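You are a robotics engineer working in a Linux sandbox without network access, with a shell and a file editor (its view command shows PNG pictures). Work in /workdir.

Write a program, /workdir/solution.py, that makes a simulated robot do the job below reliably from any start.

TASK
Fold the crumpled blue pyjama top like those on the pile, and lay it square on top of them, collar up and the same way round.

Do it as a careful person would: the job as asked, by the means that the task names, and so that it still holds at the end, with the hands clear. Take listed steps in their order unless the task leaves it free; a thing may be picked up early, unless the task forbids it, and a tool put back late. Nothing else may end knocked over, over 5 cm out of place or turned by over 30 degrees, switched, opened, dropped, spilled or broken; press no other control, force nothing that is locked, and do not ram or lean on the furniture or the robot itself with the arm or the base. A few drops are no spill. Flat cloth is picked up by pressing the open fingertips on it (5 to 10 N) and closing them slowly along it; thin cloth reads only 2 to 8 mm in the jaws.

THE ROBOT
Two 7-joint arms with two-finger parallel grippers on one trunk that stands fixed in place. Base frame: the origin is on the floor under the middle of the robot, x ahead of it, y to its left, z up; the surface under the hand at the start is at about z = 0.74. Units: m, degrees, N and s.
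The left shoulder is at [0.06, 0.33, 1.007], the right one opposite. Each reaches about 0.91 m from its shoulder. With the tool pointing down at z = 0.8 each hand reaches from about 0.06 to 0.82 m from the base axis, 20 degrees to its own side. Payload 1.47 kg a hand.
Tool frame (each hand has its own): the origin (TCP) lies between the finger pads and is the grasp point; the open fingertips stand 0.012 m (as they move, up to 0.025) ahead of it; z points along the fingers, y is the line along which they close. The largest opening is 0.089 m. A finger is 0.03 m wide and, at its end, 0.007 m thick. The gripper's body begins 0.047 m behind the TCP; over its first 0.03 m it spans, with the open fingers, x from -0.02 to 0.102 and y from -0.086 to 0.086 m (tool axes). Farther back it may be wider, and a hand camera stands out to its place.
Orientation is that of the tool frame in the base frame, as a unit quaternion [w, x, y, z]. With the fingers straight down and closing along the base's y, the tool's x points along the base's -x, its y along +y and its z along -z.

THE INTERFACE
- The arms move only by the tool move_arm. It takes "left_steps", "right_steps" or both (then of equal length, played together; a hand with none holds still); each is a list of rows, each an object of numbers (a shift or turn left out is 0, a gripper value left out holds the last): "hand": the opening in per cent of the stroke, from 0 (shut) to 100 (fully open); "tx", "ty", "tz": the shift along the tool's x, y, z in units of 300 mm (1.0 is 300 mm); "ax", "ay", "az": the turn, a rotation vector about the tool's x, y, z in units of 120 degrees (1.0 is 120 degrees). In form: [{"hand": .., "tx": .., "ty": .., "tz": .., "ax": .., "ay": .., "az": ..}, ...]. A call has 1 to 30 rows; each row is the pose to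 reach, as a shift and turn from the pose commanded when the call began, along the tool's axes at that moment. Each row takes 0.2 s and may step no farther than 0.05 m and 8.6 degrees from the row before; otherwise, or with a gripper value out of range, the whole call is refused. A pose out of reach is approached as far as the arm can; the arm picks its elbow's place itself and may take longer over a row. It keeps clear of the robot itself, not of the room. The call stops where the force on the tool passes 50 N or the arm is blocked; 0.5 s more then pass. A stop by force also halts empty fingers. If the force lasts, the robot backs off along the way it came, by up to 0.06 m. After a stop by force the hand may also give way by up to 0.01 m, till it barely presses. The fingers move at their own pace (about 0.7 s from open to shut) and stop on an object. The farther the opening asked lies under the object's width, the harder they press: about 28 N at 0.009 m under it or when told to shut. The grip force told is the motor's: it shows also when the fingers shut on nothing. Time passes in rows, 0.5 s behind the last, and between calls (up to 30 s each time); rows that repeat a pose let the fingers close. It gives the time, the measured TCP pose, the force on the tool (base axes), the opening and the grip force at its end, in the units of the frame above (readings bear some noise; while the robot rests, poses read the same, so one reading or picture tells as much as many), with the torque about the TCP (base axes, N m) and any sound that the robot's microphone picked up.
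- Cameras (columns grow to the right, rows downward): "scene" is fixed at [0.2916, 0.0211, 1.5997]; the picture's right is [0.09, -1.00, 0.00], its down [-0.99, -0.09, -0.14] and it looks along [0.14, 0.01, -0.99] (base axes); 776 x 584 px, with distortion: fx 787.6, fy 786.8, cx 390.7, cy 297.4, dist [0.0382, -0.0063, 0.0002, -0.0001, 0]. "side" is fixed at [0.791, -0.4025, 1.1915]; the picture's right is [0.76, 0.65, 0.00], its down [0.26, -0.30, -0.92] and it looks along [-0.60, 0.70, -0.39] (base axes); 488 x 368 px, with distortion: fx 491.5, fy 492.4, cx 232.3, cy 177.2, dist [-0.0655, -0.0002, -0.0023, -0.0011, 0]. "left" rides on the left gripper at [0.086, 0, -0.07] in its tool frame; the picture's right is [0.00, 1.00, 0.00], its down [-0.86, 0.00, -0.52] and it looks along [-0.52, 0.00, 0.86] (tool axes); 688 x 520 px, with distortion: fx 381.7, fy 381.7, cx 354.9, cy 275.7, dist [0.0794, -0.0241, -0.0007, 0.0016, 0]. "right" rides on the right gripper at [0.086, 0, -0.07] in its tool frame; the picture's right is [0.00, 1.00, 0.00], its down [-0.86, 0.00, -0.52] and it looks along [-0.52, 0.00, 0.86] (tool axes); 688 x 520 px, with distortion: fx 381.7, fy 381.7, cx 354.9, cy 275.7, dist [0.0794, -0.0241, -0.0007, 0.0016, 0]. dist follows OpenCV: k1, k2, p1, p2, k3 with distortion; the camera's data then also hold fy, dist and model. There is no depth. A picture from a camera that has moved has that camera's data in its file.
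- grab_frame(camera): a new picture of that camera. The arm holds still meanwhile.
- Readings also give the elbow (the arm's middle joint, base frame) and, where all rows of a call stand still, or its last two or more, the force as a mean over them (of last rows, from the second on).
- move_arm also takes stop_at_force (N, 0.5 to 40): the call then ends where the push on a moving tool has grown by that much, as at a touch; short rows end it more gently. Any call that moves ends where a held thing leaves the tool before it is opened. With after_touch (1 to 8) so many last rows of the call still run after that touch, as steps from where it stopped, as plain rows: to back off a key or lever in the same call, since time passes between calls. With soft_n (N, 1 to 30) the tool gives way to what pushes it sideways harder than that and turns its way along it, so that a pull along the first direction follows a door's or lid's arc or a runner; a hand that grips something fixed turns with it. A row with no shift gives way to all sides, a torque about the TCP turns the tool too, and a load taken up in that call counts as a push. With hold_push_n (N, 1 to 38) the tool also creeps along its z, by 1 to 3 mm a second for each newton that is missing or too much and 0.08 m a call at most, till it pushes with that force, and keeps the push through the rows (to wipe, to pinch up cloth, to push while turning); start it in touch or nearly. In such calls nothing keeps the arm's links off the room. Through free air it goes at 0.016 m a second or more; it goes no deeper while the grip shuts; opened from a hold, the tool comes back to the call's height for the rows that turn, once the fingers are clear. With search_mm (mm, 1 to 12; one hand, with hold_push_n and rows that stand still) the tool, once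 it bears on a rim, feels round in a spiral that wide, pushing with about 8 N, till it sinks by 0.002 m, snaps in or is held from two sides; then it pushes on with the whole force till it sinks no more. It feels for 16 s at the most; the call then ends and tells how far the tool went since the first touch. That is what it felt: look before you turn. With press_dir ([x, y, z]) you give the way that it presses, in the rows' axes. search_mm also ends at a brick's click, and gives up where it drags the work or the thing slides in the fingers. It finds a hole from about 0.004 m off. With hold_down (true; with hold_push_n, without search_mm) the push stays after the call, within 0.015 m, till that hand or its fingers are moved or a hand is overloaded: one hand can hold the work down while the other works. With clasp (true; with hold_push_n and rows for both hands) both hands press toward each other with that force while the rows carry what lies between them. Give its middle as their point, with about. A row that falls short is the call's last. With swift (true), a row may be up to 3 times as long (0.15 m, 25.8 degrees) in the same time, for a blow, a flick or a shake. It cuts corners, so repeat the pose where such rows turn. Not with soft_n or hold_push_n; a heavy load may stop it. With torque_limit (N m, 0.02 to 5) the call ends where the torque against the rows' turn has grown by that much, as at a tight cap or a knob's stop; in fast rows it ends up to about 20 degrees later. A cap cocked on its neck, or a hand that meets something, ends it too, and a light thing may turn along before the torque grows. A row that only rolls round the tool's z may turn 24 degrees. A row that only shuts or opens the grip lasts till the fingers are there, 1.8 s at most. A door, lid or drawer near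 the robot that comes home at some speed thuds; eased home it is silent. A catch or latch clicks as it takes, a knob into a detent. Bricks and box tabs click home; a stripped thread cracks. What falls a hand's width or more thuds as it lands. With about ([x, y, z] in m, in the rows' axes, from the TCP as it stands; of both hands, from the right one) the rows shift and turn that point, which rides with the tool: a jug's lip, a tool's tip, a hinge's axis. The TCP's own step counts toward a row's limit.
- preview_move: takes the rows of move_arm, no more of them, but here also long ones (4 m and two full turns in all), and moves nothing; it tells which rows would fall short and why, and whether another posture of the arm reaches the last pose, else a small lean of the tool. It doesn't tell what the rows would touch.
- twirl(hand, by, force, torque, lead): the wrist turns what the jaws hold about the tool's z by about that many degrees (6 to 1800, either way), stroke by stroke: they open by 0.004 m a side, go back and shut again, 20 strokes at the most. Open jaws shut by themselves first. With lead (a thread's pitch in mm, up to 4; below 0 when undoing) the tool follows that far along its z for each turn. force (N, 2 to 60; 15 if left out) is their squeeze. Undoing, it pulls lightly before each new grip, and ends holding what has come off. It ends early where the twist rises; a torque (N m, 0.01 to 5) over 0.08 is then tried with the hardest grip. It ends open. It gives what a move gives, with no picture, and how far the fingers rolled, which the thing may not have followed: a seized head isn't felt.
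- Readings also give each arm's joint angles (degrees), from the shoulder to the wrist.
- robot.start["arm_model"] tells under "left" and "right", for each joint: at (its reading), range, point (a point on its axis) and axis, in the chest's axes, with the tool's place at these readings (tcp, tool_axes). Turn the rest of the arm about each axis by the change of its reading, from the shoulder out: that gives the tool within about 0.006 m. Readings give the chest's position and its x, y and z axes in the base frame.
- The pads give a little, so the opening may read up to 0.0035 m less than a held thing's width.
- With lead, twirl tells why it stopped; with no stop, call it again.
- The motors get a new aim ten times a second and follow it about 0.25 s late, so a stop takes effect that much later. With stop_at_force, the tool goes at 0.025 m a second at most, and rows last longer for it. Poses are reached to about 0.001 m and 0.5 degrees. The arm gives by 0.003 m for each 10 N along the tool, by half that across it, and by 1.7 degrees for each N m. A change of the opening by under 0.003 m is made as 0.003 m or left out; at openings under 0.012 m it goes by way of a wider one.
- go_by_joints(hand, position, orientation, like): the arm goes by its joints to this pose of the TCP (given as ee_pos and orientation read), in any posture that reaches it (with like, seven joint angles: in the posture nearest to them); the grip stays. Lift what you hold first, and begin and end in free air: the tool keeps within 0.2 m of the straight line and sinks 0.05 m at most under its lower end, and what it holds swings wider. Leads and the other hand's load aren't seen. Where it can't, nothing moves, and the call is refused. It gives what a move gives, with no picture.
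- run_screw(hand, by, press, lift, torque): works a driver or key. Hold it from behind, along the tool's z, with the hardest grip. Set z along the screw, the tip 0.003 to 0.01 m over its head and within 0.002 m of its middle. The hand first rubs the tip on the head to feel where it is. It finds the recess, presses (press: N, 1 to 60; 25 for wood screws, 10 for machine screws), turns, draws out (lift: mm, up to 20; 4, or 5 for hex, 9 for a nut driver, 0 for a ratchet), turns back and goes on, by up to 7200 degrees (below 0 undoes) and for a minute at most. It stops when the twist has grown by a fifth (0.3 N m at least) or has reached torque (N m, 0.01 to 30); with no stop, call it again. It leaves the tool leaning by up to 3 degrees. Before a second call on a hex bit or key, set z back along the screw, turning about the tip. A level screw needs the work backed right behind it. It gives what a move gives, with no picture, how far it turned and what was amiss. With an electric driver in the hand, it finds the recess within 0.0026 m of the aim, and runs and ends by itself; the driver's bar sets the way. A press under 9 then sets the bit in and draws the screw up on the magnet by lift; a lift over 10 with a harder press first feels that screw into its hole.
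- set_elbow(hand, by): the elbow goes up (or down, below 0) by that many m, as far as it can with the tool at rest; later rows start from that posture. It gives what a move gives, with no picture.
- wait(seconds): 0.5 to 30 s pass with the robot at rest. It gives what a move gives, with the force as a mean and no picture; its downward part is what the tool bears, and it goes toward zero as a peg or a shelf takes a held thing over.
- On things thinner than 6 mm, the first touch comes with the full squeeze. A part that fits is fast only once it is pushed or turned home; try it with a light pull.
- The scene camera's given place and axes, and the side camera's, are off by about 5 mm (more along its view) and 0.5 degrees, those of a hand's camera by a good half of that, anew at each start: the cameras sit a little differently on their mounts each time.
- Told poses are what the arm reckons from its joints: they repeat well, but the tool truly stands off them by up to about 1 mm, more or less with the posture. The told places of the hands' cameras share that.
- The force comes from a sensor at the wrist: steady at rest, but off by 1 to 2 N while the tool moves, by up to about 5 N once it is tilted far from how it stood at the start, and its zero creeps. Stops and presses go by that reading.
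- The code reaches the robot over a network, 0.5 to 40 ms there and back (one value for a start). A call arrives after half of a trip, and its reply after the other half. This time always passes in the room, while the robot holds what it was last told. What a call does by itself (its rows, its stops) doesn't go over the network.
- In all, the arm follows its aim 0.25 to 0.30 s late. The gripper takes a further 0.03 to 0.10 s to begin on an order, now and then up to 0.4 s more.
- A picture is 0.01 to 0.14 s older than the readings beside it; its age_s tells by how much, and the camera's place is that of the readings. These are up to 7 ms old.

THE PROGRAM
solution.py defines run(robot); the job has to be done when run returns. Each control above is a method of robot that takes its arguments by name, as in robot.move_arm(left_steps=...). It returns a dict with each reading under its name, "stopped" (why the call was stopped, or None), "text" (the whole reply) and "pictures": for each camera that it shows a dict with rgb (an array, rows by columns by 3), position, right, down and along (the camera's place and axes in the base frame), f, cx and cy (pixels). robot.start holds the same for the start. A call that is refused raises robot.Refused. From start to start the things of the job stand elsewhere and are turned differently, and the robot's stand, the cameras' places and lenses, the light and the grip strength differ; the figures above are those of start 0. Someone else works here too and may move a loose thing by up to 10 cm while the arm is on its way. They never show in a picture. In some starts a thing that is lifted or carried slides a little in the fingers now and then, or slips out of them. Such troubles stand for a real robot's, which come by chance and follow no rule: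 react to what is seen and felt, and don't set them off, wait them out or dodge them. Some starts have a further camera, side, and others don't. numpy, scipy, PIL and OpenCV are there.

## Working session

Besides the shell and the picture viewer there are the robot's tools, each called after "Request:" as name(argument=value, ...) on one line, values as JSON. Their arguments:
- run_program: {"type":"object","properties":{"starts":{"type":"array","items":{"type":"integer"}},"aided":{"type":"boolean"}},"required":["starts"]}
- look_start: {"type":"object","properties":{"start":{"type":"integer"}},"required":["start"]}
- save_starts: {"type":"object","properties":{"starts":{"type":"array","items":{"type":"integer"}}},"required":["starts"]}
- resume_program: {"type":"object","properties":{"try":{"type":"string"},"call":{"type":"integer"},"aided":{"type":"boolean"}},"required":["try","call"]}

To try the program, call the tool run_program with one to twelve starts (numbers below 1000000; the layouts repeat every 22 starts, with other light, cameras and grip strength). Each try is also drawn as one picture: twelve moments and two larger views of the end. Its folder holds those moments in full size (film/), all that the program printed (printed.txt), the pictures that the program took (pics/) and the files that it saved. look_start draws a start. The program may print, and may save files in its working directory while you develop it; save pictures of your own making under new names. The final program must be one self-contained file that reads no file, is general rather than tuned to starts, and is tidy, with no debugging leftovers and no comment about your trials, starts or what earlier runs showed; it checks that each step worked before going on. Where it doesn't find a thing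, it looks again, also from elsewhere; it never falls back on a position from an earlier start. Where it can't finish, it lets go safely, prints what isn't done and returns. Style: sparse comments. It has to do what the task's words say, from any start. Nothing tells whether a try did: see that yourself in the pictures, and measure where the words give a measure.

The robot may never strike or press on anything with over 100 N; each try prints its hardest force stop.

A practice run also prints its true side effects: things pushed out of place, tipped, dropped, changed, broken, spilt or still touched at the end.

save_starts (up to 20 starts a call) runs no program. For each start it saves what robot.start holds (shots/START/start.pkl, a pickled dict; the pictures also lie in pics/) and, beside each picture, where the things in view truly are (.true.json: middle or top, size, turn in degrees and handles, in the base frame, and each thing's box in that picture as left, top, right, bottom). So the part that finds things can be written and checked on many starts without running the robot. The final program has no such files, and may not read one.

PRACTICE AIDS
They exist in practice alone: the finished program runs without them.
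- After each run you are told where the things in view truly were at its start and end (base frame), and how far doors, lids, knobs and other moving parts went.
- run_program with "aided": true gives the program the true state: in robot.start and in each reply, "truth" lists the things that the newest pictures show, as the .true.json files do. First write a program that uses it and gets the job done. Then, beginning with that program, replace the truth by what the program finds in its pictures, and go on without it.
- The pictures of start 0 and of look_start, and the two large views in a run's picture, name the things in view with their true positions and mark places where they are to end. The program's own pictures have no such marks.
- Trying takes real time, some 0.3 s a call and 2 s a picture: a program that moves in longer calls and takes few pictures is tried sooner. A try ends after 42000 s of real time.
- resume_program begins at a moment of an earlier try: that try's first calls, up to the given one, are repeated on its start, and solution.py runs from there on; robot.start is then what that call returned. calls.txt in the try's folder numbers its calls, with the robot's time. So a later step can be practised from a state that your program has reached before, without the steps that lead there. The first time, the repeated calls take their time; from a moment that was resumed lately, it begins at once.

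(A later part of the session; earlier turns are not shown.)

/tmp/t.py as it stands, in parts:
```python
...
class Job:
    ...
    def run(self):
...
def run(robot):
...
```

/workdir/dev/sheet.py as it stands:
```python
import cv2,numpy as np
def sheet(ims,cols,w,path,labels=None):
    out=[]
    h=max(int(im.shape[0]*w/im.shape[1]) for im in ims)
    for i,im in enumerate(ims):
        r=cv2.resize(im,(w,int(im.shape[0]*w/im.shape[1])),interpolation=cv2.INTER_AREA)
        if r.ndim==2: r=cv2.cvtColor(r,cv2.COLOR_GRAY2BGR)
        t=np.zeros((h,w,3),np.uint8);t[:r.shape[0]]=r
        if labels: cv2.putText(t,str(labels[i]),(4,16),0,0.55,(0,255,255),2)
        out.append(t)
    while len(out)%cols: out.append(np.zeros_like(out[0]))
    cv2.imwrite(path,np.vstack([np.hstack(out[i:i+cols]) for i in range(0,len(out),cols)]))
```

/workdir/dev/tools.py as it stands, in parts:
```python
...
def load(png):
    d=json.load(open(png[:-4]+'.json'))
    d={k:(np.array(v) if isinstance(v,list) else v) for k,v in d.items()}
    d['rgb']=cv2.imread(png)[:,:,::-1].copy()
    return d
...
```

```bash
cd /workdir; cat > dev/stages.py <<'E'
"""stages.py OUT run[,run]: enlarged maps at every BOX of the blue top"""
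import sys,glob,re,cv2,numpy as np
sys.path.insert(0,'/workdir/dev')
from sheet import sheet
ims,labs=[],[]
most=int(sys.argv[3]) if len(sys.argv)>3 else 5
for r in sys.argv[2].split(','):
    d='/workdir/runs/'+r; fs=sorted(glob.glob(d+'/m*_*.png'),key=lambda f:int(re.findall(r'/m(\d+)_',f)[0])); n=0; row=[]; last=None
    for line in open(d+'/log.txt'):
        if line.startswith(('FOUND','SURVEY','ACT')): last=(fs[n],line); n+=1
        if line.startswith('FLAT'): row.append((last[0],'flat'))
        if line.startswith('BOX') and 'blue' in last[0]: row.append((last[0],' '.join(re.findall(r'[wl] 0(\.\d+)',line))))
    skip=int(sys.argv[4]) if len(sys.argv)>4 else 0
    row=row[skip:skip+most]
    for f,t in row:
        im=cv2.imread(f); m=(im[...,0].astype(int)-im[...,2]>15)&(im[...,0].astype(int)-im[...,1]>8); m=cv2.erode(np.uint8(m),np.ones((7,7)))>0
        c=np.median(np.argwhere(m),0).astype(int); h=140 if t=='flat' or float(t.split()[1])>0.3 else 85
        im=cv2.copyMakeBorder(im,h,h,h,h,0)[c[0]:c[0]+2*h,c[1]:c[1]+2*h]
        ims.append(cv2.resize(im,(320,320),interpolation=cv2.INTER_CUBIC)); labs.append(r.split('t')[-1]+' '+f.split('/')[-1][:3]+' '+t)
    for _ in range(most-len(row)): ims.append(np.zeros((320,320,3),np.uint8)); labs.append('')
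sheet(ims,most,300,sys.argv[1],labs)
E
python dev/stages.py view/a.png 015_start4,015_start15,015_start16,015_start20,015_start21 5
```

```text
(no output)
```

View /workdir/view/a.png

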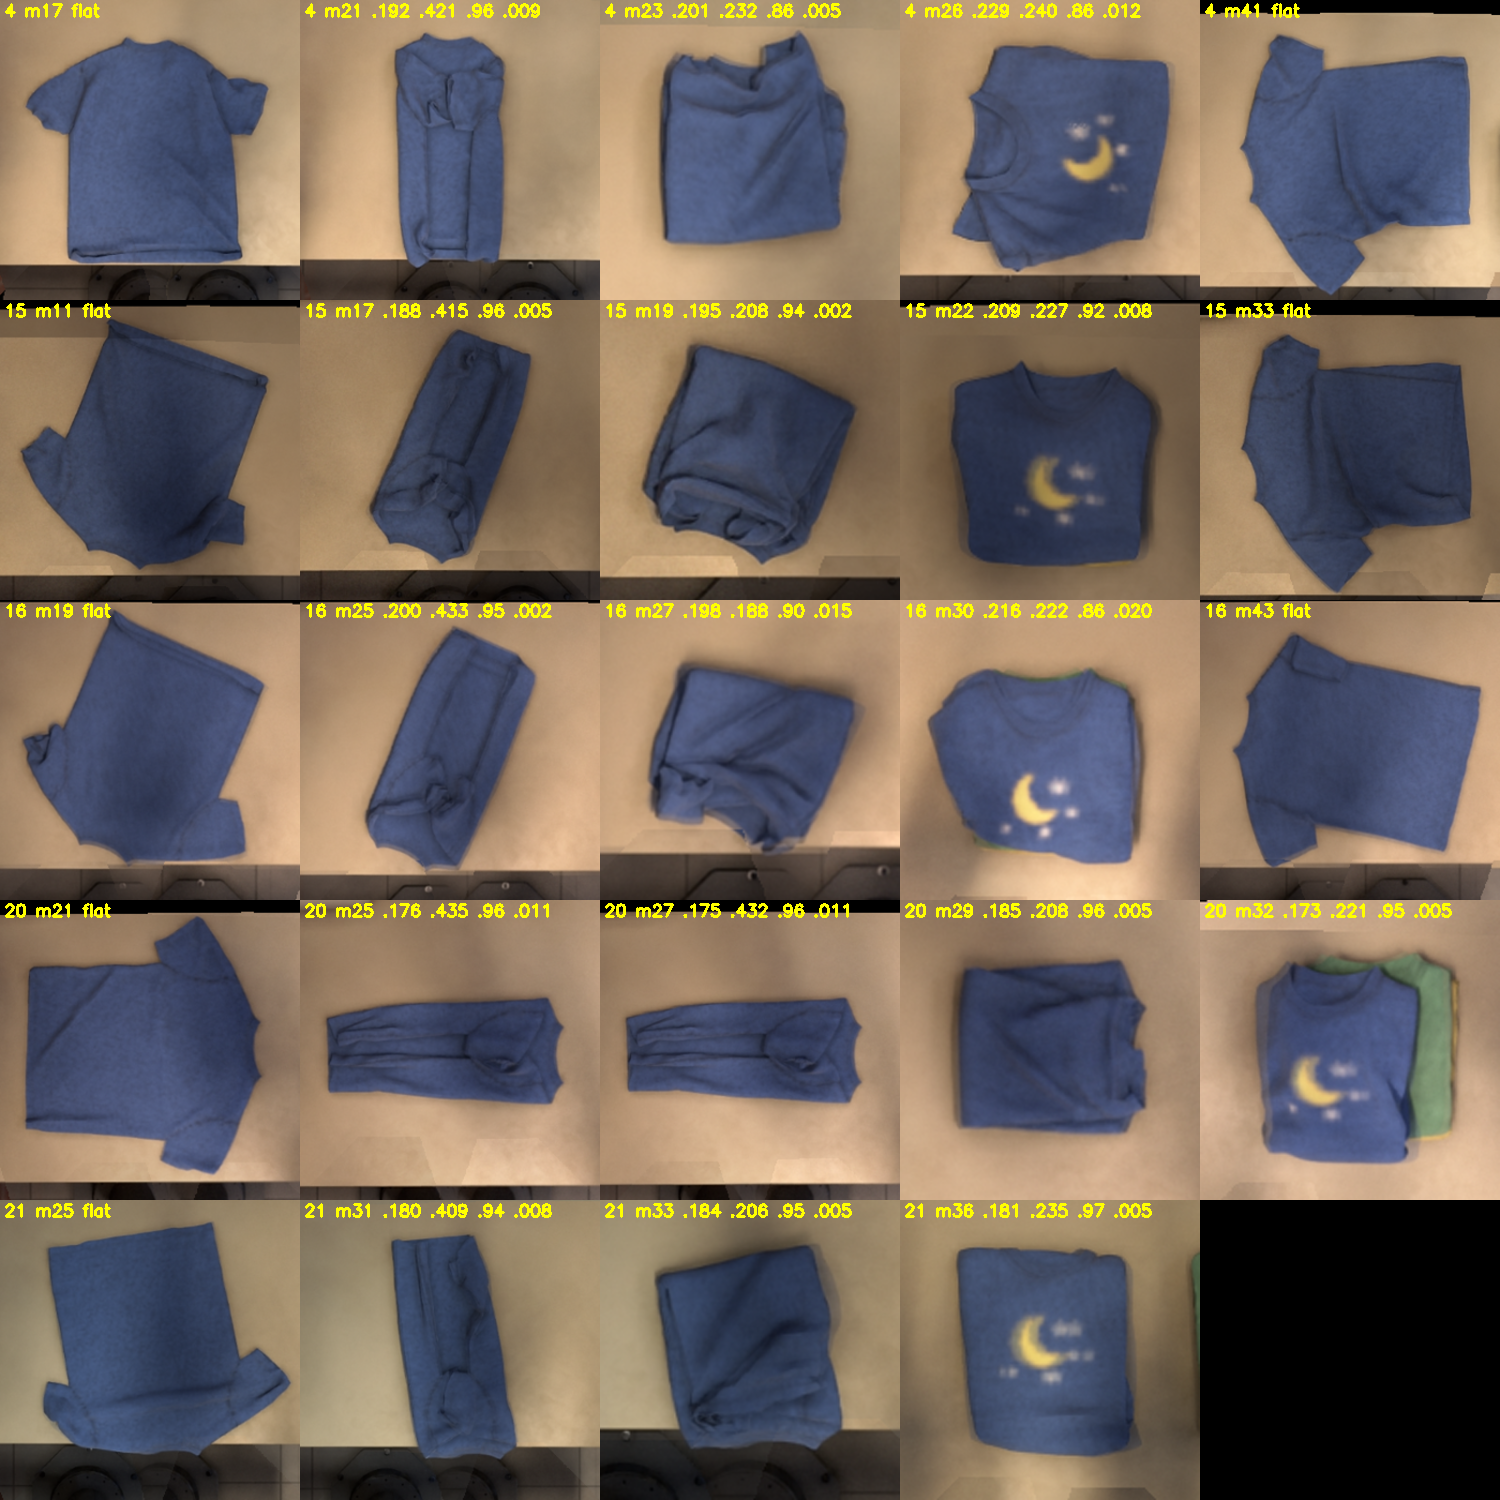

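```bash
cd /workdir; sec(){ awk "/$2/{f=1} f{print; if(++n>=$3) exit}" runs/$1/log.txt | grep -v "truth\|FOUND\|^FIT\|row 1'" | cut -c1-235; }; echo 4; sec 015_start4 "STRIP at call 163" 24; echo 15; sec 015_start15 "FLAT at call 84" 24; echo 16;  sec 015_start16 "FLAT at call 147" 26; python - <<'E'
import pickle
s=pickle.load(open('/workdir/shots/0/start.pkl','rb'))
for h in ('left','right'):
    print(h,[ (j['range']) for j in (s['arm_model'][h]['joints'] if 'joints' in s['arm_model'][h] else [])], list(s['arm_model'][h]))
E
```

```text
4
STRIP at call 163
PICS strip 165
ACT cost 2.1  L(0.360,0.180 93 1,-15) R(0.367,0.034 93 -1,15) -> L(0.722,0.198 93 -8,-17) R(0.730,0.052 93 8,17)  on 3 keys 6 r3210
   #166 285.1s r3221 move14 L [0.36, 0.186, 0.882] F[-0.4, -0.2, 0.0] g34.0 q[-19, -29, 38, 154, 41, 51, 81] R [0.369, 0.027, 0.883] F[0.4, -0.7, -0.5] g34.0 q[140, -9, -94, 134, 2, 34, -49] 
   #167 286.0s r3223 set_0 L [0.36, 0.186, 0.882] F[-0.3, -0.3, -0.1] g34.0 q[-14, -27, 33, 155, 38, 50, 83] 
   #168 286.8s r3225 set_0 R [0.368, 0.027, 0.883] F[0.1, -0.4, -0.4] g34.0 q[140, -9, -94, 134, 2, 34, -49] 
   #169 287.9s r3228 move2 L [0.359, 0.186, 0.832] F[-0.4, 0.1, 0.2] g34.0 q[-13, -18, 35, 158, 42, 37, 79] R [0.368, 0.027, 0.831] F[-0.3, -0.5, -0.4] g34.0 q[160, -18, -115, 136, -10, 26, -41] 
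   #170 289.3s r3241 move3 L [0.36, 0.186, 0.772] F[-0.2, 0.0, 1.9] g34.0 q[-13, -2, 38, 159, 45, 21, 74] R [0.367, 0.028, 0.772] F[-0.3, -0.7, -0.3] g34.0 q[169, -28, -127, 135, -31, 19, -27] 
   #171 290.0s r3254 move1 L [0.36, 0.186, 0.771] F[-0.8, -0.1, 4.1] g34.0 q[-13, -2, 38, 159, 45, 20, 74] R [0.367, 0.028, 0.769] F[-0.4, -1.2, 2.6] g34.0 q[169, -29, -127, 135, -34, 19, -25] 
   #172 290.8s r3272 move1 L [0.362, 0.186, 0.77] F[0.0, 0.3, 6.0] g34.3 q[-13, -1, 38, 159, 45, 20, 74] R [0.368, 0.028, 0.768] F[-0.2, -1.0, 4.8] g34.0 q[169, -30, -127, 135, -36, 19, -23] 
   #173 292.3s r3310 move5 L [0.377, 0.186, 0.771] F[-2.1, -0.6, 6.6] g7.1 q[-14, 0, 36, 156, 39, 20, 78] R [0.383, 0.03, 0.769] F[-1.1, -0.8, 4.2] g7.1 q[167, -33, -126, 132, -38, 22, -23] 
   #174 296.9s r3414 move17 L [0.714, 0.206, 0.822] F[-0.3, -0.8, -0.1] g6.8 q[-6, 56, 21, 59, 0, 71, 99] R [0.708, 0.043, 0.846] F[0.1, 0.0, -0.3] g6.5 q[175, -85, -89, 55, -80, 75, -42] 
       ['right hand out of reach, approached as far as the arm can: row 16 (row 16: joint 1 at its end (1 is at the shoulder); short by 0.024 m and 0.0 degrees)']
PICS before release 176
   #177 299.2s r3452 move6 L [0.732, 0.207, 0.831] F[-0.6, -0.2, 0.0] g25.8 q[-5, 59, 21, 52, 0, 74, 99] R [0.71, 0.042, 0.847] F[0.1, -0.2, -0.3] g25.5 q[175, -85, -89, 55, -80, 75, -43] 
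       ['right hand out of reach, approached as far as the arm can: row 3 (row 3: joint 1 at its end (1 is at the shoulder); short by 0.017 m and 1.0 degrees)']
   #178 303.4s r3461 go_b0 R [0.46, -0.35, 1.186] F[0.2, -0.8, -0.2] g25.5 q[-2, -10, 0, 91, 0, 98, -2] 
   #179 307.5s r3471 move14 L [0.412, 0.248, 1.236] F[-0.3, -0.2, 0.2] g88.7 q[-15, -40, 18, 114, 10, 77, 1] R [0.409, -0.023, 1.236] F[0.1, -0.6, -0.1] g88.4 q[5, -19, 36, 97, -9, 75, 43] 
BOX centre [0.676, 0.113] axis -0.9 w 0.201 l 0.232 fill 0.86 spill 0.005
BUNDLE at call 181
15
FLAT at call 84
PICS flat 86
ACT cost 0.3 fold L(0.427,-0.031 -20 0,0) R(0.704,-0.074 -20 0,0) -> L(0.487,0.138 -20 -13,-38) R(0.736,0.017 -20 11,5)  on 70 keys 6 r1640
   #87 160.7s r1651 move11 L [0.423, 0.024, 0.942] F[-0.4, -0.3, -0.6] g33.6 q[-9, 0, 50, 122, -3, 54, 27] R [0.675, -0.066, 0.908] F[0.3, 0.1, -0.5] g33.6 q[57, 61, -69, 63, 55, 83, 18] 
       ['left hand out of reach, approached as far as the arm can: row 10 (row 10: the arm would meet the other arm; short by 0.041 m and 3.0 degrees)']
   #88 161.5s r1653 set_0 L [0.423, 0.024, 0.942] F[-0.3, -0.3, -0.6] g33.6 q[-9, 0, 50, 122, -3, 54, 27] 
   #89 163.1s r1657 set_0 R [0.675, -0.067, 0.909] F[0.1, -0.1, -0.3] g33.6 q[34, 43, -18, 66, 12, 69, 35] 
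   #90 165.1s r1662 move3 L [0.426, -0.03, 0.827] F[-0.3, 0.0, -0.5] g33.6 q[3, 26, 44, 116, -24, 47, 41] R [0.704, -0.073, 0.828] F[0.4, -0.2, -0.2] g33.6 q[30, 56, -16, 57, 14, 68, 35] 
   #91 166.3s r1677 move3 L [0.426, -0.031, 0.769] F[-0.6, 0.2, 1.7] g33.6 q[7, 32, 38, 116, -30, 40, 46] R [0.703, -0.074, 0.769] F[0.3, -0.4, 1.7] g33.6 q[29, 60, -15, 59, 15, 62, 34] 
   #92 167.1s r1696 move1 L [0.426, -0.031, 0.768] F[-1.2, 0.8, 5.0] g33.6 q[7, 32, 38, 116, -31, 40, 46] R [0.704, -0.073, 0.769] F[-0.3, -0.2, 3.4] g33.6 q[29, 60, -15, 59, 15, 62, 34] 
   #93 167.8s r1714 move1 L [0.426, -0.031, 0.768] F[-1.5, 1.1, 5.9] g34.0 q[7, 32, 38, 116, -31, 40, 46] R [0.704, -0.073, 0.768] F[-0.2, -0.3, 4.5] g33.6 q[29, 60, -15, 59, 15, 62, 34] 
   #94 168.6s r1733 move1 L [0.426, -0.031, 0.768] F[-1.4, 1.1, 5.8] g34.0 q[7, 32, 38, 116, -31, 40, 46] R [0.704, -0.072, 0.768] F[-0.5, 0.3, 5.8] g34.0 q[29, 60, -15, 59, 15, 61, 34] 
   #95 170.1s r1774 move5 L [0.432, -0.017, 0.769] F[-0.2, -1.6, 4.3] g6.1 q[4, 32, 39, 118, -31, 39, 45] R [0.71, -0.058, 0.769] F[-0.5, -1.7, 5.4] g4.4 q[29, 64, -15, 51, 14, 65, 36] 
   #96 173.0s r1838 move11 L [0.493, 0.155, 0.78] F[-0.1, 0.3, -0.4] g4.7 q[-50, 45, 59, 124, 0, 40, -15] R [0.731, 0.016, 0.775] F[0.2, 0.0, 1.7] g4.0 q[34, 65, -14, 51, 15, 52, 40] 
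PICS before release 98
   #99 175.8s r1877 move6 L [0.513, 0.21, 0.879] F[-0.5, 0.2, -0.4] g23.6 q[-62, 38, 69, 117, 3, 58, -16] R [0.747, 0.068, 0.873] F[0.0, 0.3, -0.5] g23.9 q[37, 59, -14, 52, 15, 46, 43] 
   #100 177.9s r1883 go_b0 L [0.46, 0.351, 1.186] F[-0.3, 0.1, -0.3] g23.6 q[-2, -10, 0, 92, 0, 98, -2] 
   #101 181.5s r1891 move11 L [0.426, 0.256, 1.236] F[-0.4, -0.2, -0.6] g88.7 q[0, -37, 9, 116, 1, 71, 8] R [0.425, -0.013, 1.236] F[0.1, 0.0, -0.4] g88.7 q[73, -11, -17, 92, -28, 80, 55] 
ACT cost 0.0  L(0.581,0.338 -23 0,-0) -> L(0.505,0.157 -23 16,37)  on -113 keys 6 r1894
16
FLAT at call 147
PICS flat 149
ACT cost 0.4 fold L(0.447,-0.081 -20 5,-2) R(0.726,-0.114 -20 0,0) -> L(0.519,0.118 -20 -9,-39) R(0.759,-0.023 -20 9,12)  on 70 keys 6 r3148
   #150 258.9s r3160 move11 L [0.447, -0.023, 0.943] F[0.2, -0.8, -0.6] g34.0 q[118, 37, -86, 113, 38, 60, 0] R [0.702, -0.109, 0.912] F[0.1, 0.4, 0.0] g34.0 q[172, -54, -127, 60, -42, 79, 55] 
       ['left hand out of reach, approached as far as the arm can: row 10 (row 10: the arm would meet the other arm; short by 0.042 m and 3.0 degrees)']
   #151 260.1s r3163 set_0 L [0.447, -0.023, 0.943] F[0.5, -0.5, -0.7] g34.0 q[108, 16, -68, 115, 12, 51, 18] 
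   #152 261.1s r3165 set_0 R [0.702, -0.109, 0.912] F[-0.3, 0.2, -0.3] g34.0 q[175, -51, -134, 61, -36, 76, 53] 
   #153 262.2s r3168 move3 L [0.445, -0.08, 0.828] F[0.8, -1.0, -0.2] g34.0 q[90, 34, -48, 108, 31, 46, 6] R [0.727, -0.113, 0.83] F[-0.3, 0.5, 0.9] g34.0 q[175, -69, -122, 49, -52, 80, 55] 
   #154 263.4s r3180 move3 L [0.444, -0.08, 0.768] F[0.3, -0.6, 1.3] g34.0 q[85, 40, -41, 109, 36, 39, 3] R [0.726, -0.115, 0.768] F[-1.2, 0.1, 4.8] g34.0 q[174, -74, -124, 51, -55, 75, 56] 
   #155 264.1s r3194 move1 L [0.444, -0.08, 0.768] F[-0.4, 0.1, 4.4] g34.0 q[85, 40, -41, 109, 36, 39, 3] R [0.726, -0.114, 0.768] F[-1.0, 0.7, 6.1] g34.4 q[174, -74, -124, 51, -55, 75, 56] 
   #156 264.8s r3206 move1 L [0.444, -0.08, 0.768] F[-0.7, 0.5, 5.5] g34.0 q[85, 40, -41, 109, 36, 39, 3] R [0.726, -0.114, 0.768] F[-1.1, 1.3, 7.0] g34.4 q[174, -74, -124, 51, -55, 75, 56] 
   #157 266.4s r3237 move5 L [0.449, -0.066, 0.768] F[-0.2, -1.7, 3.2] g4.4 q[84, 38, -41, 111, 37, 38, 1] R [0.73, -0.099, 0.768] F[-1.9, 0.2, 6.4] g3.6 q[175, -89, -89, 44, -90, 90, 59] 
   #158 269.4s r3300 move12 L [0.504, 0.085, 0.852] F[0.2, -1.1, 0.1] g4.4 q[62, 19, -45, 121, 53, 53, -36] R [0.748, -0.051, 0.808] F[-0.2, 0.3, 0.2] g3.2 q[175, -86, -90, 46, -85, 81, 61] 
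       ['right hand out of reach, approached as far as the arm can: row 8 (row 8: joint 1 at its end (1 is at the shoulder); short by 0.006 m and 0.0 degrees)']
PICS before release 160
   #161 271.3s r3334 move6 L [0.523, 0.137, 0.911] F[0.1, -1.4, 0.6] g23.2 q[58, 13, -49, 117, 43, 61, -33] R [0.76, -0.008, 0.851] F[-0.2, 0.3, 0.0] g23.2 q[175, -84, -90, 49, -88, 75, 65] 
       ['right hand out of reach, approached as far as the arm can: row 5 (row 5: joint 1 at its end (1 is at the shoulder); short by 0.019 m and 1.0 degrees)']
   #162 275.5s r3344 go_b0 R [0.46, -0.351, 1.185] F[-0.2, 0.4, 0.0] g23.2 q[-1, -10, -1, 92, 0, 98, -2] 
   #163 277.7s r3349 move8 L [0.46, 0.213, 1.235] F[-0.1, -1.4, -1.3] g88.8 q[49, -31, -17, 110, -25, 73, 34] R [0.459, -0.058, 1.236] F[-0.4, 0.0, 0.1] g88.8 q[7, -15, 29, 96, -10, 72, 38] 
ACT cost 0.0  L(0.634,0.288 -23 0,-0) -> L(0.557,0.109 -23 16,37)  on -113 keys 6 r3352
   #166 281.2s r3358 move7 R [0.462, -0.348, 1.185] F[-0.2, 0.0, 0.2] g88.8 q[-1, -10, -1, 92, 0, 98, -2] 
left [] ['at', 'range', 'point', 'axis', 'slides', 'tcp', 'tool_axes']
right [] ['at', 'range', 'point', 'axis', 'slides', 'tcp', 'tool_axes']
```

```bash
cd /workdir; grep -h PICS runs/015_start21/log.txt | tail -12 | tr '\n' ';'; ls runs/015_start21/pics | grep -v json | tail -50 | tr '\n' ' '; awk '/ACT cost 0.1  R\(0.545/{f=1} f{print; if(++n>=32) exit}' runs/015_start21/log.txt | cut -c1-330
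```

```text
PICS strip 248;PICS before release 259;PICS bundle 265;PICS held 282;PICS before release 285;PICS placed 293;PICS held 302;PICS before release 305;PICS before release 323;PICS before release 338;PICS hang 355;PICS before release 358;245_left.png 246_right.png 254_scene.png 255_side.png 258_left.png 259_right.png 268_scene.png 269_side.png 272_left.png 273_right.png 274_scene.png 275_side.png 285_scene.png 286_side.png 289_left.png 290_right.png 291_scene.png 292_side.png 295_right.png 298_right.png 309_scene.png 310_side.png 312_scene.png 313_side.png 317_right.png 319_right.png 320_scene.png 321_side.png 329_scene.png 330_side.png 332_scene.png 333_side.png 337_right.png 339_right.png 341_left.png 342_right.png 351_scene.png 352_side.png 355_left.png 356_right.png 367_scene.png 368_side.png 371_left.png 372_right.png 384_scene.png 385_side.png 387_scene.png 388_side.png 391_left.png 392_right.png ACT cost 0.1  R(0.545,-0.437 3 -0,6) -> R(0.549,-0.675 2 -1,20)  on -88 keys 2 r5960
   #294 526.1s r5963 move1 L [0.461, 0.35, 1.186] F[0.2, 0.5, -0.4] g26.5 q[56, -17, -46, 91, -12, 99, 8] 
   #295 528.6s r5970 move6 R [0.544, -0.44, 0.878] F[0.2, -0.1, 0.0] g55.9 q[1, 13, -17, 116, 11, 53, -26] 
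   #296 530.4s r5974 move2 R [0.545, -0.438, 0.826] F[0.1, -0.1, 0.3] g55.9 q[0, 18, -16, 119, 14, 46, -28] 
   #297 531.6s r5989 move3 R [0.545, -0.44, 0.769] F[0.0, 0.2, 4.2] g56.4 q[-1, 25, -13, 119, 18, 39, -32] 
   #298 532.4s r6007 move1 R [0.546, -0.44, 0.768] F[-0.7, -0.2, 5.7] g56.4 q[-1, 25, -13, 119, 19, 39, -32] 
   #299 534.0s r6054 move5 R [0.546, -0.414, 0.774] F[0.3, -2.7, 10.8] g8.1 q[1, 23, -13, 121, 18, 38, -28] 
   #300 536.9s r6146 move8 R [0.548, -0.655, 0.843] F[0.2, 0.0, -0.2] g7.3 q[-28, 41, -15, 78, 25, 77, -52] 
PICS held 302
   #303 537.8s r6175 move1 R [0.55, -0.682, 0.828] F[-0.3, 0.4, 0.5] g7.3 q[-31, 46, -15, 71, 25, 78, -53] 
PICS before release 305
   #306 540.7s r6250 move6 R [0.548, -0.742, 0.926] F[0.1, -0.2, -0.3] g26.5 q[-38, 49, -14, 51, 24, 91, -52] 
   #307 541.5s r6252 move1 L [0.46, 0.35, 1.185] F[0.1, 0.4, -0.5] g26.5 q[56, -17, -46, 92, -12, 99, 9] 
   #308 543.8s r6259 move8 R [0.413, -0.504, 1.109] F[0.0, -0.1, 0.3] g88.8 q[-24, -37, -7, 136, 13, 54, -36] 
   #310 546.3s r6267 move5 R [0.413, -0.724, 1.111] F[0.0, -0.4, 0.4] g88.8 q[-23, -5, -32, 106, 24, 62, -64] 
FOUND blue top pics 2 z 0.793 area 0.0344 centre [0.543, -0.598] long [0.225]
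   truth {'centre': [0.533, -0.598, 0.793], 'corners': [[0.64, -0.642, 0.805], [0.632, -0.5, 0.751], [0.448, -0.524, 0.79], [0.49, -0.689, 0.808]], 'top_z': 0.84, 'own_corners': [[0.592, -0.548, 0.767], [0.549, -0.69, 0.785], [0.559, -0.568, 0.773], [0.567, -0.57, 0.786]], 'lies_open': 0.25, 'neck': [0.662, -0.607, 0.788]}
SET DOWN <run_path>.Trouble: the pile has been moved
   #312 549.6s r6277 move10 L [0.414, -0.07, 1.236] F[-0.4, -0.1, 0.2] g88.8 q[66, 2, -6, 78, -25, 83, 59] R [0.411, -0.731, 1.237] F[0.1, -0.1, -0.4] g88.8 q[-25, 2, -35, 78, 27, 84, -60] 
FOUND blue top pics 2 z 0.746 area 0.0384 centre [0.552, -0.589] long [0.244]
   truth {'centre': [0.533, -0.598, 0.793], 'corners': [[0.64, -0.642, 0.805], [0.632, -0.5, 0.751], [0.448, -0.524, 0.79], [0.49, -0.689, 0.808]], 'top_z': 0.84, 'own_corners': [[0.592, -0.548, 0.767], [0.549, -0.69, 0.785], [0.559, -0.568, 0.773], [0.567, -0.57, 0.786]], 'lies_open': 0.25, 'neck': [0.662, -0.607, 0.788]}
FIT n107 motif True err 3.45 worst 0.236 centre [0.426, -0.653] turn 242.3 crease 0 offset 1.000
FIT n107 motif True err 1.99 worst 0.113 centre [0.443, -0.667] turn 248.9 crease -1 offset -0.002
ACT cost 0.3 strip R(0.469,-0.625 -56 0,0) -> R(0.472,0.216 -56 8,-11)  on 110 keys 4 r6292
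   #315 565.6s r6325 move10 L [0.463, 0.349, 1.184] F[0.1, 0.4, -0.3] g88.8 q[55, -16, -46, 91, -11, 99, 8] 
   #316 568.8s r6332 move9 R [0.469, -0.624, 0.922] F[0.3, -0.2, 0.0] g34.0 q[-13, 9, -23, 113, 5, 57, 16] 
   #317 569.9s r6335 move2 R [0.469, -0.625, 0.871] F[0.3, -0.3, 0.2] g34.0 q[-14, 14, -22, 117, 6, 50, 15] 
   #318 571.1s r6357 move3 R [0.47, -0.626, 0.815] F[-0.8, 0.0, 6.2] g34.3 q[-15, 20, -21, 119, 11, 41, 12] 
   #319 573.2s r6437 move5 R [0.483, -0.617, 0.816] F[-1.7, -1.5, 4.5] g8.9 q[-14, 20, -20, 118, 10, 41, 14] 
   #320 577.2s r6536 move16 R [0.645, -0.273, 1.255] F[0.6, -0.7, -1.2] g8.9 q[12, 17, 5, 56, -27, 90, 69] 
   #321 581.0s r6624 move16 R [0.471, 0.22, 0.783] F[0.5, -1.9, 6.0] g8.9 q[50, 62, 14, 51, -26, 73, 123] 
PICS before release 323
```

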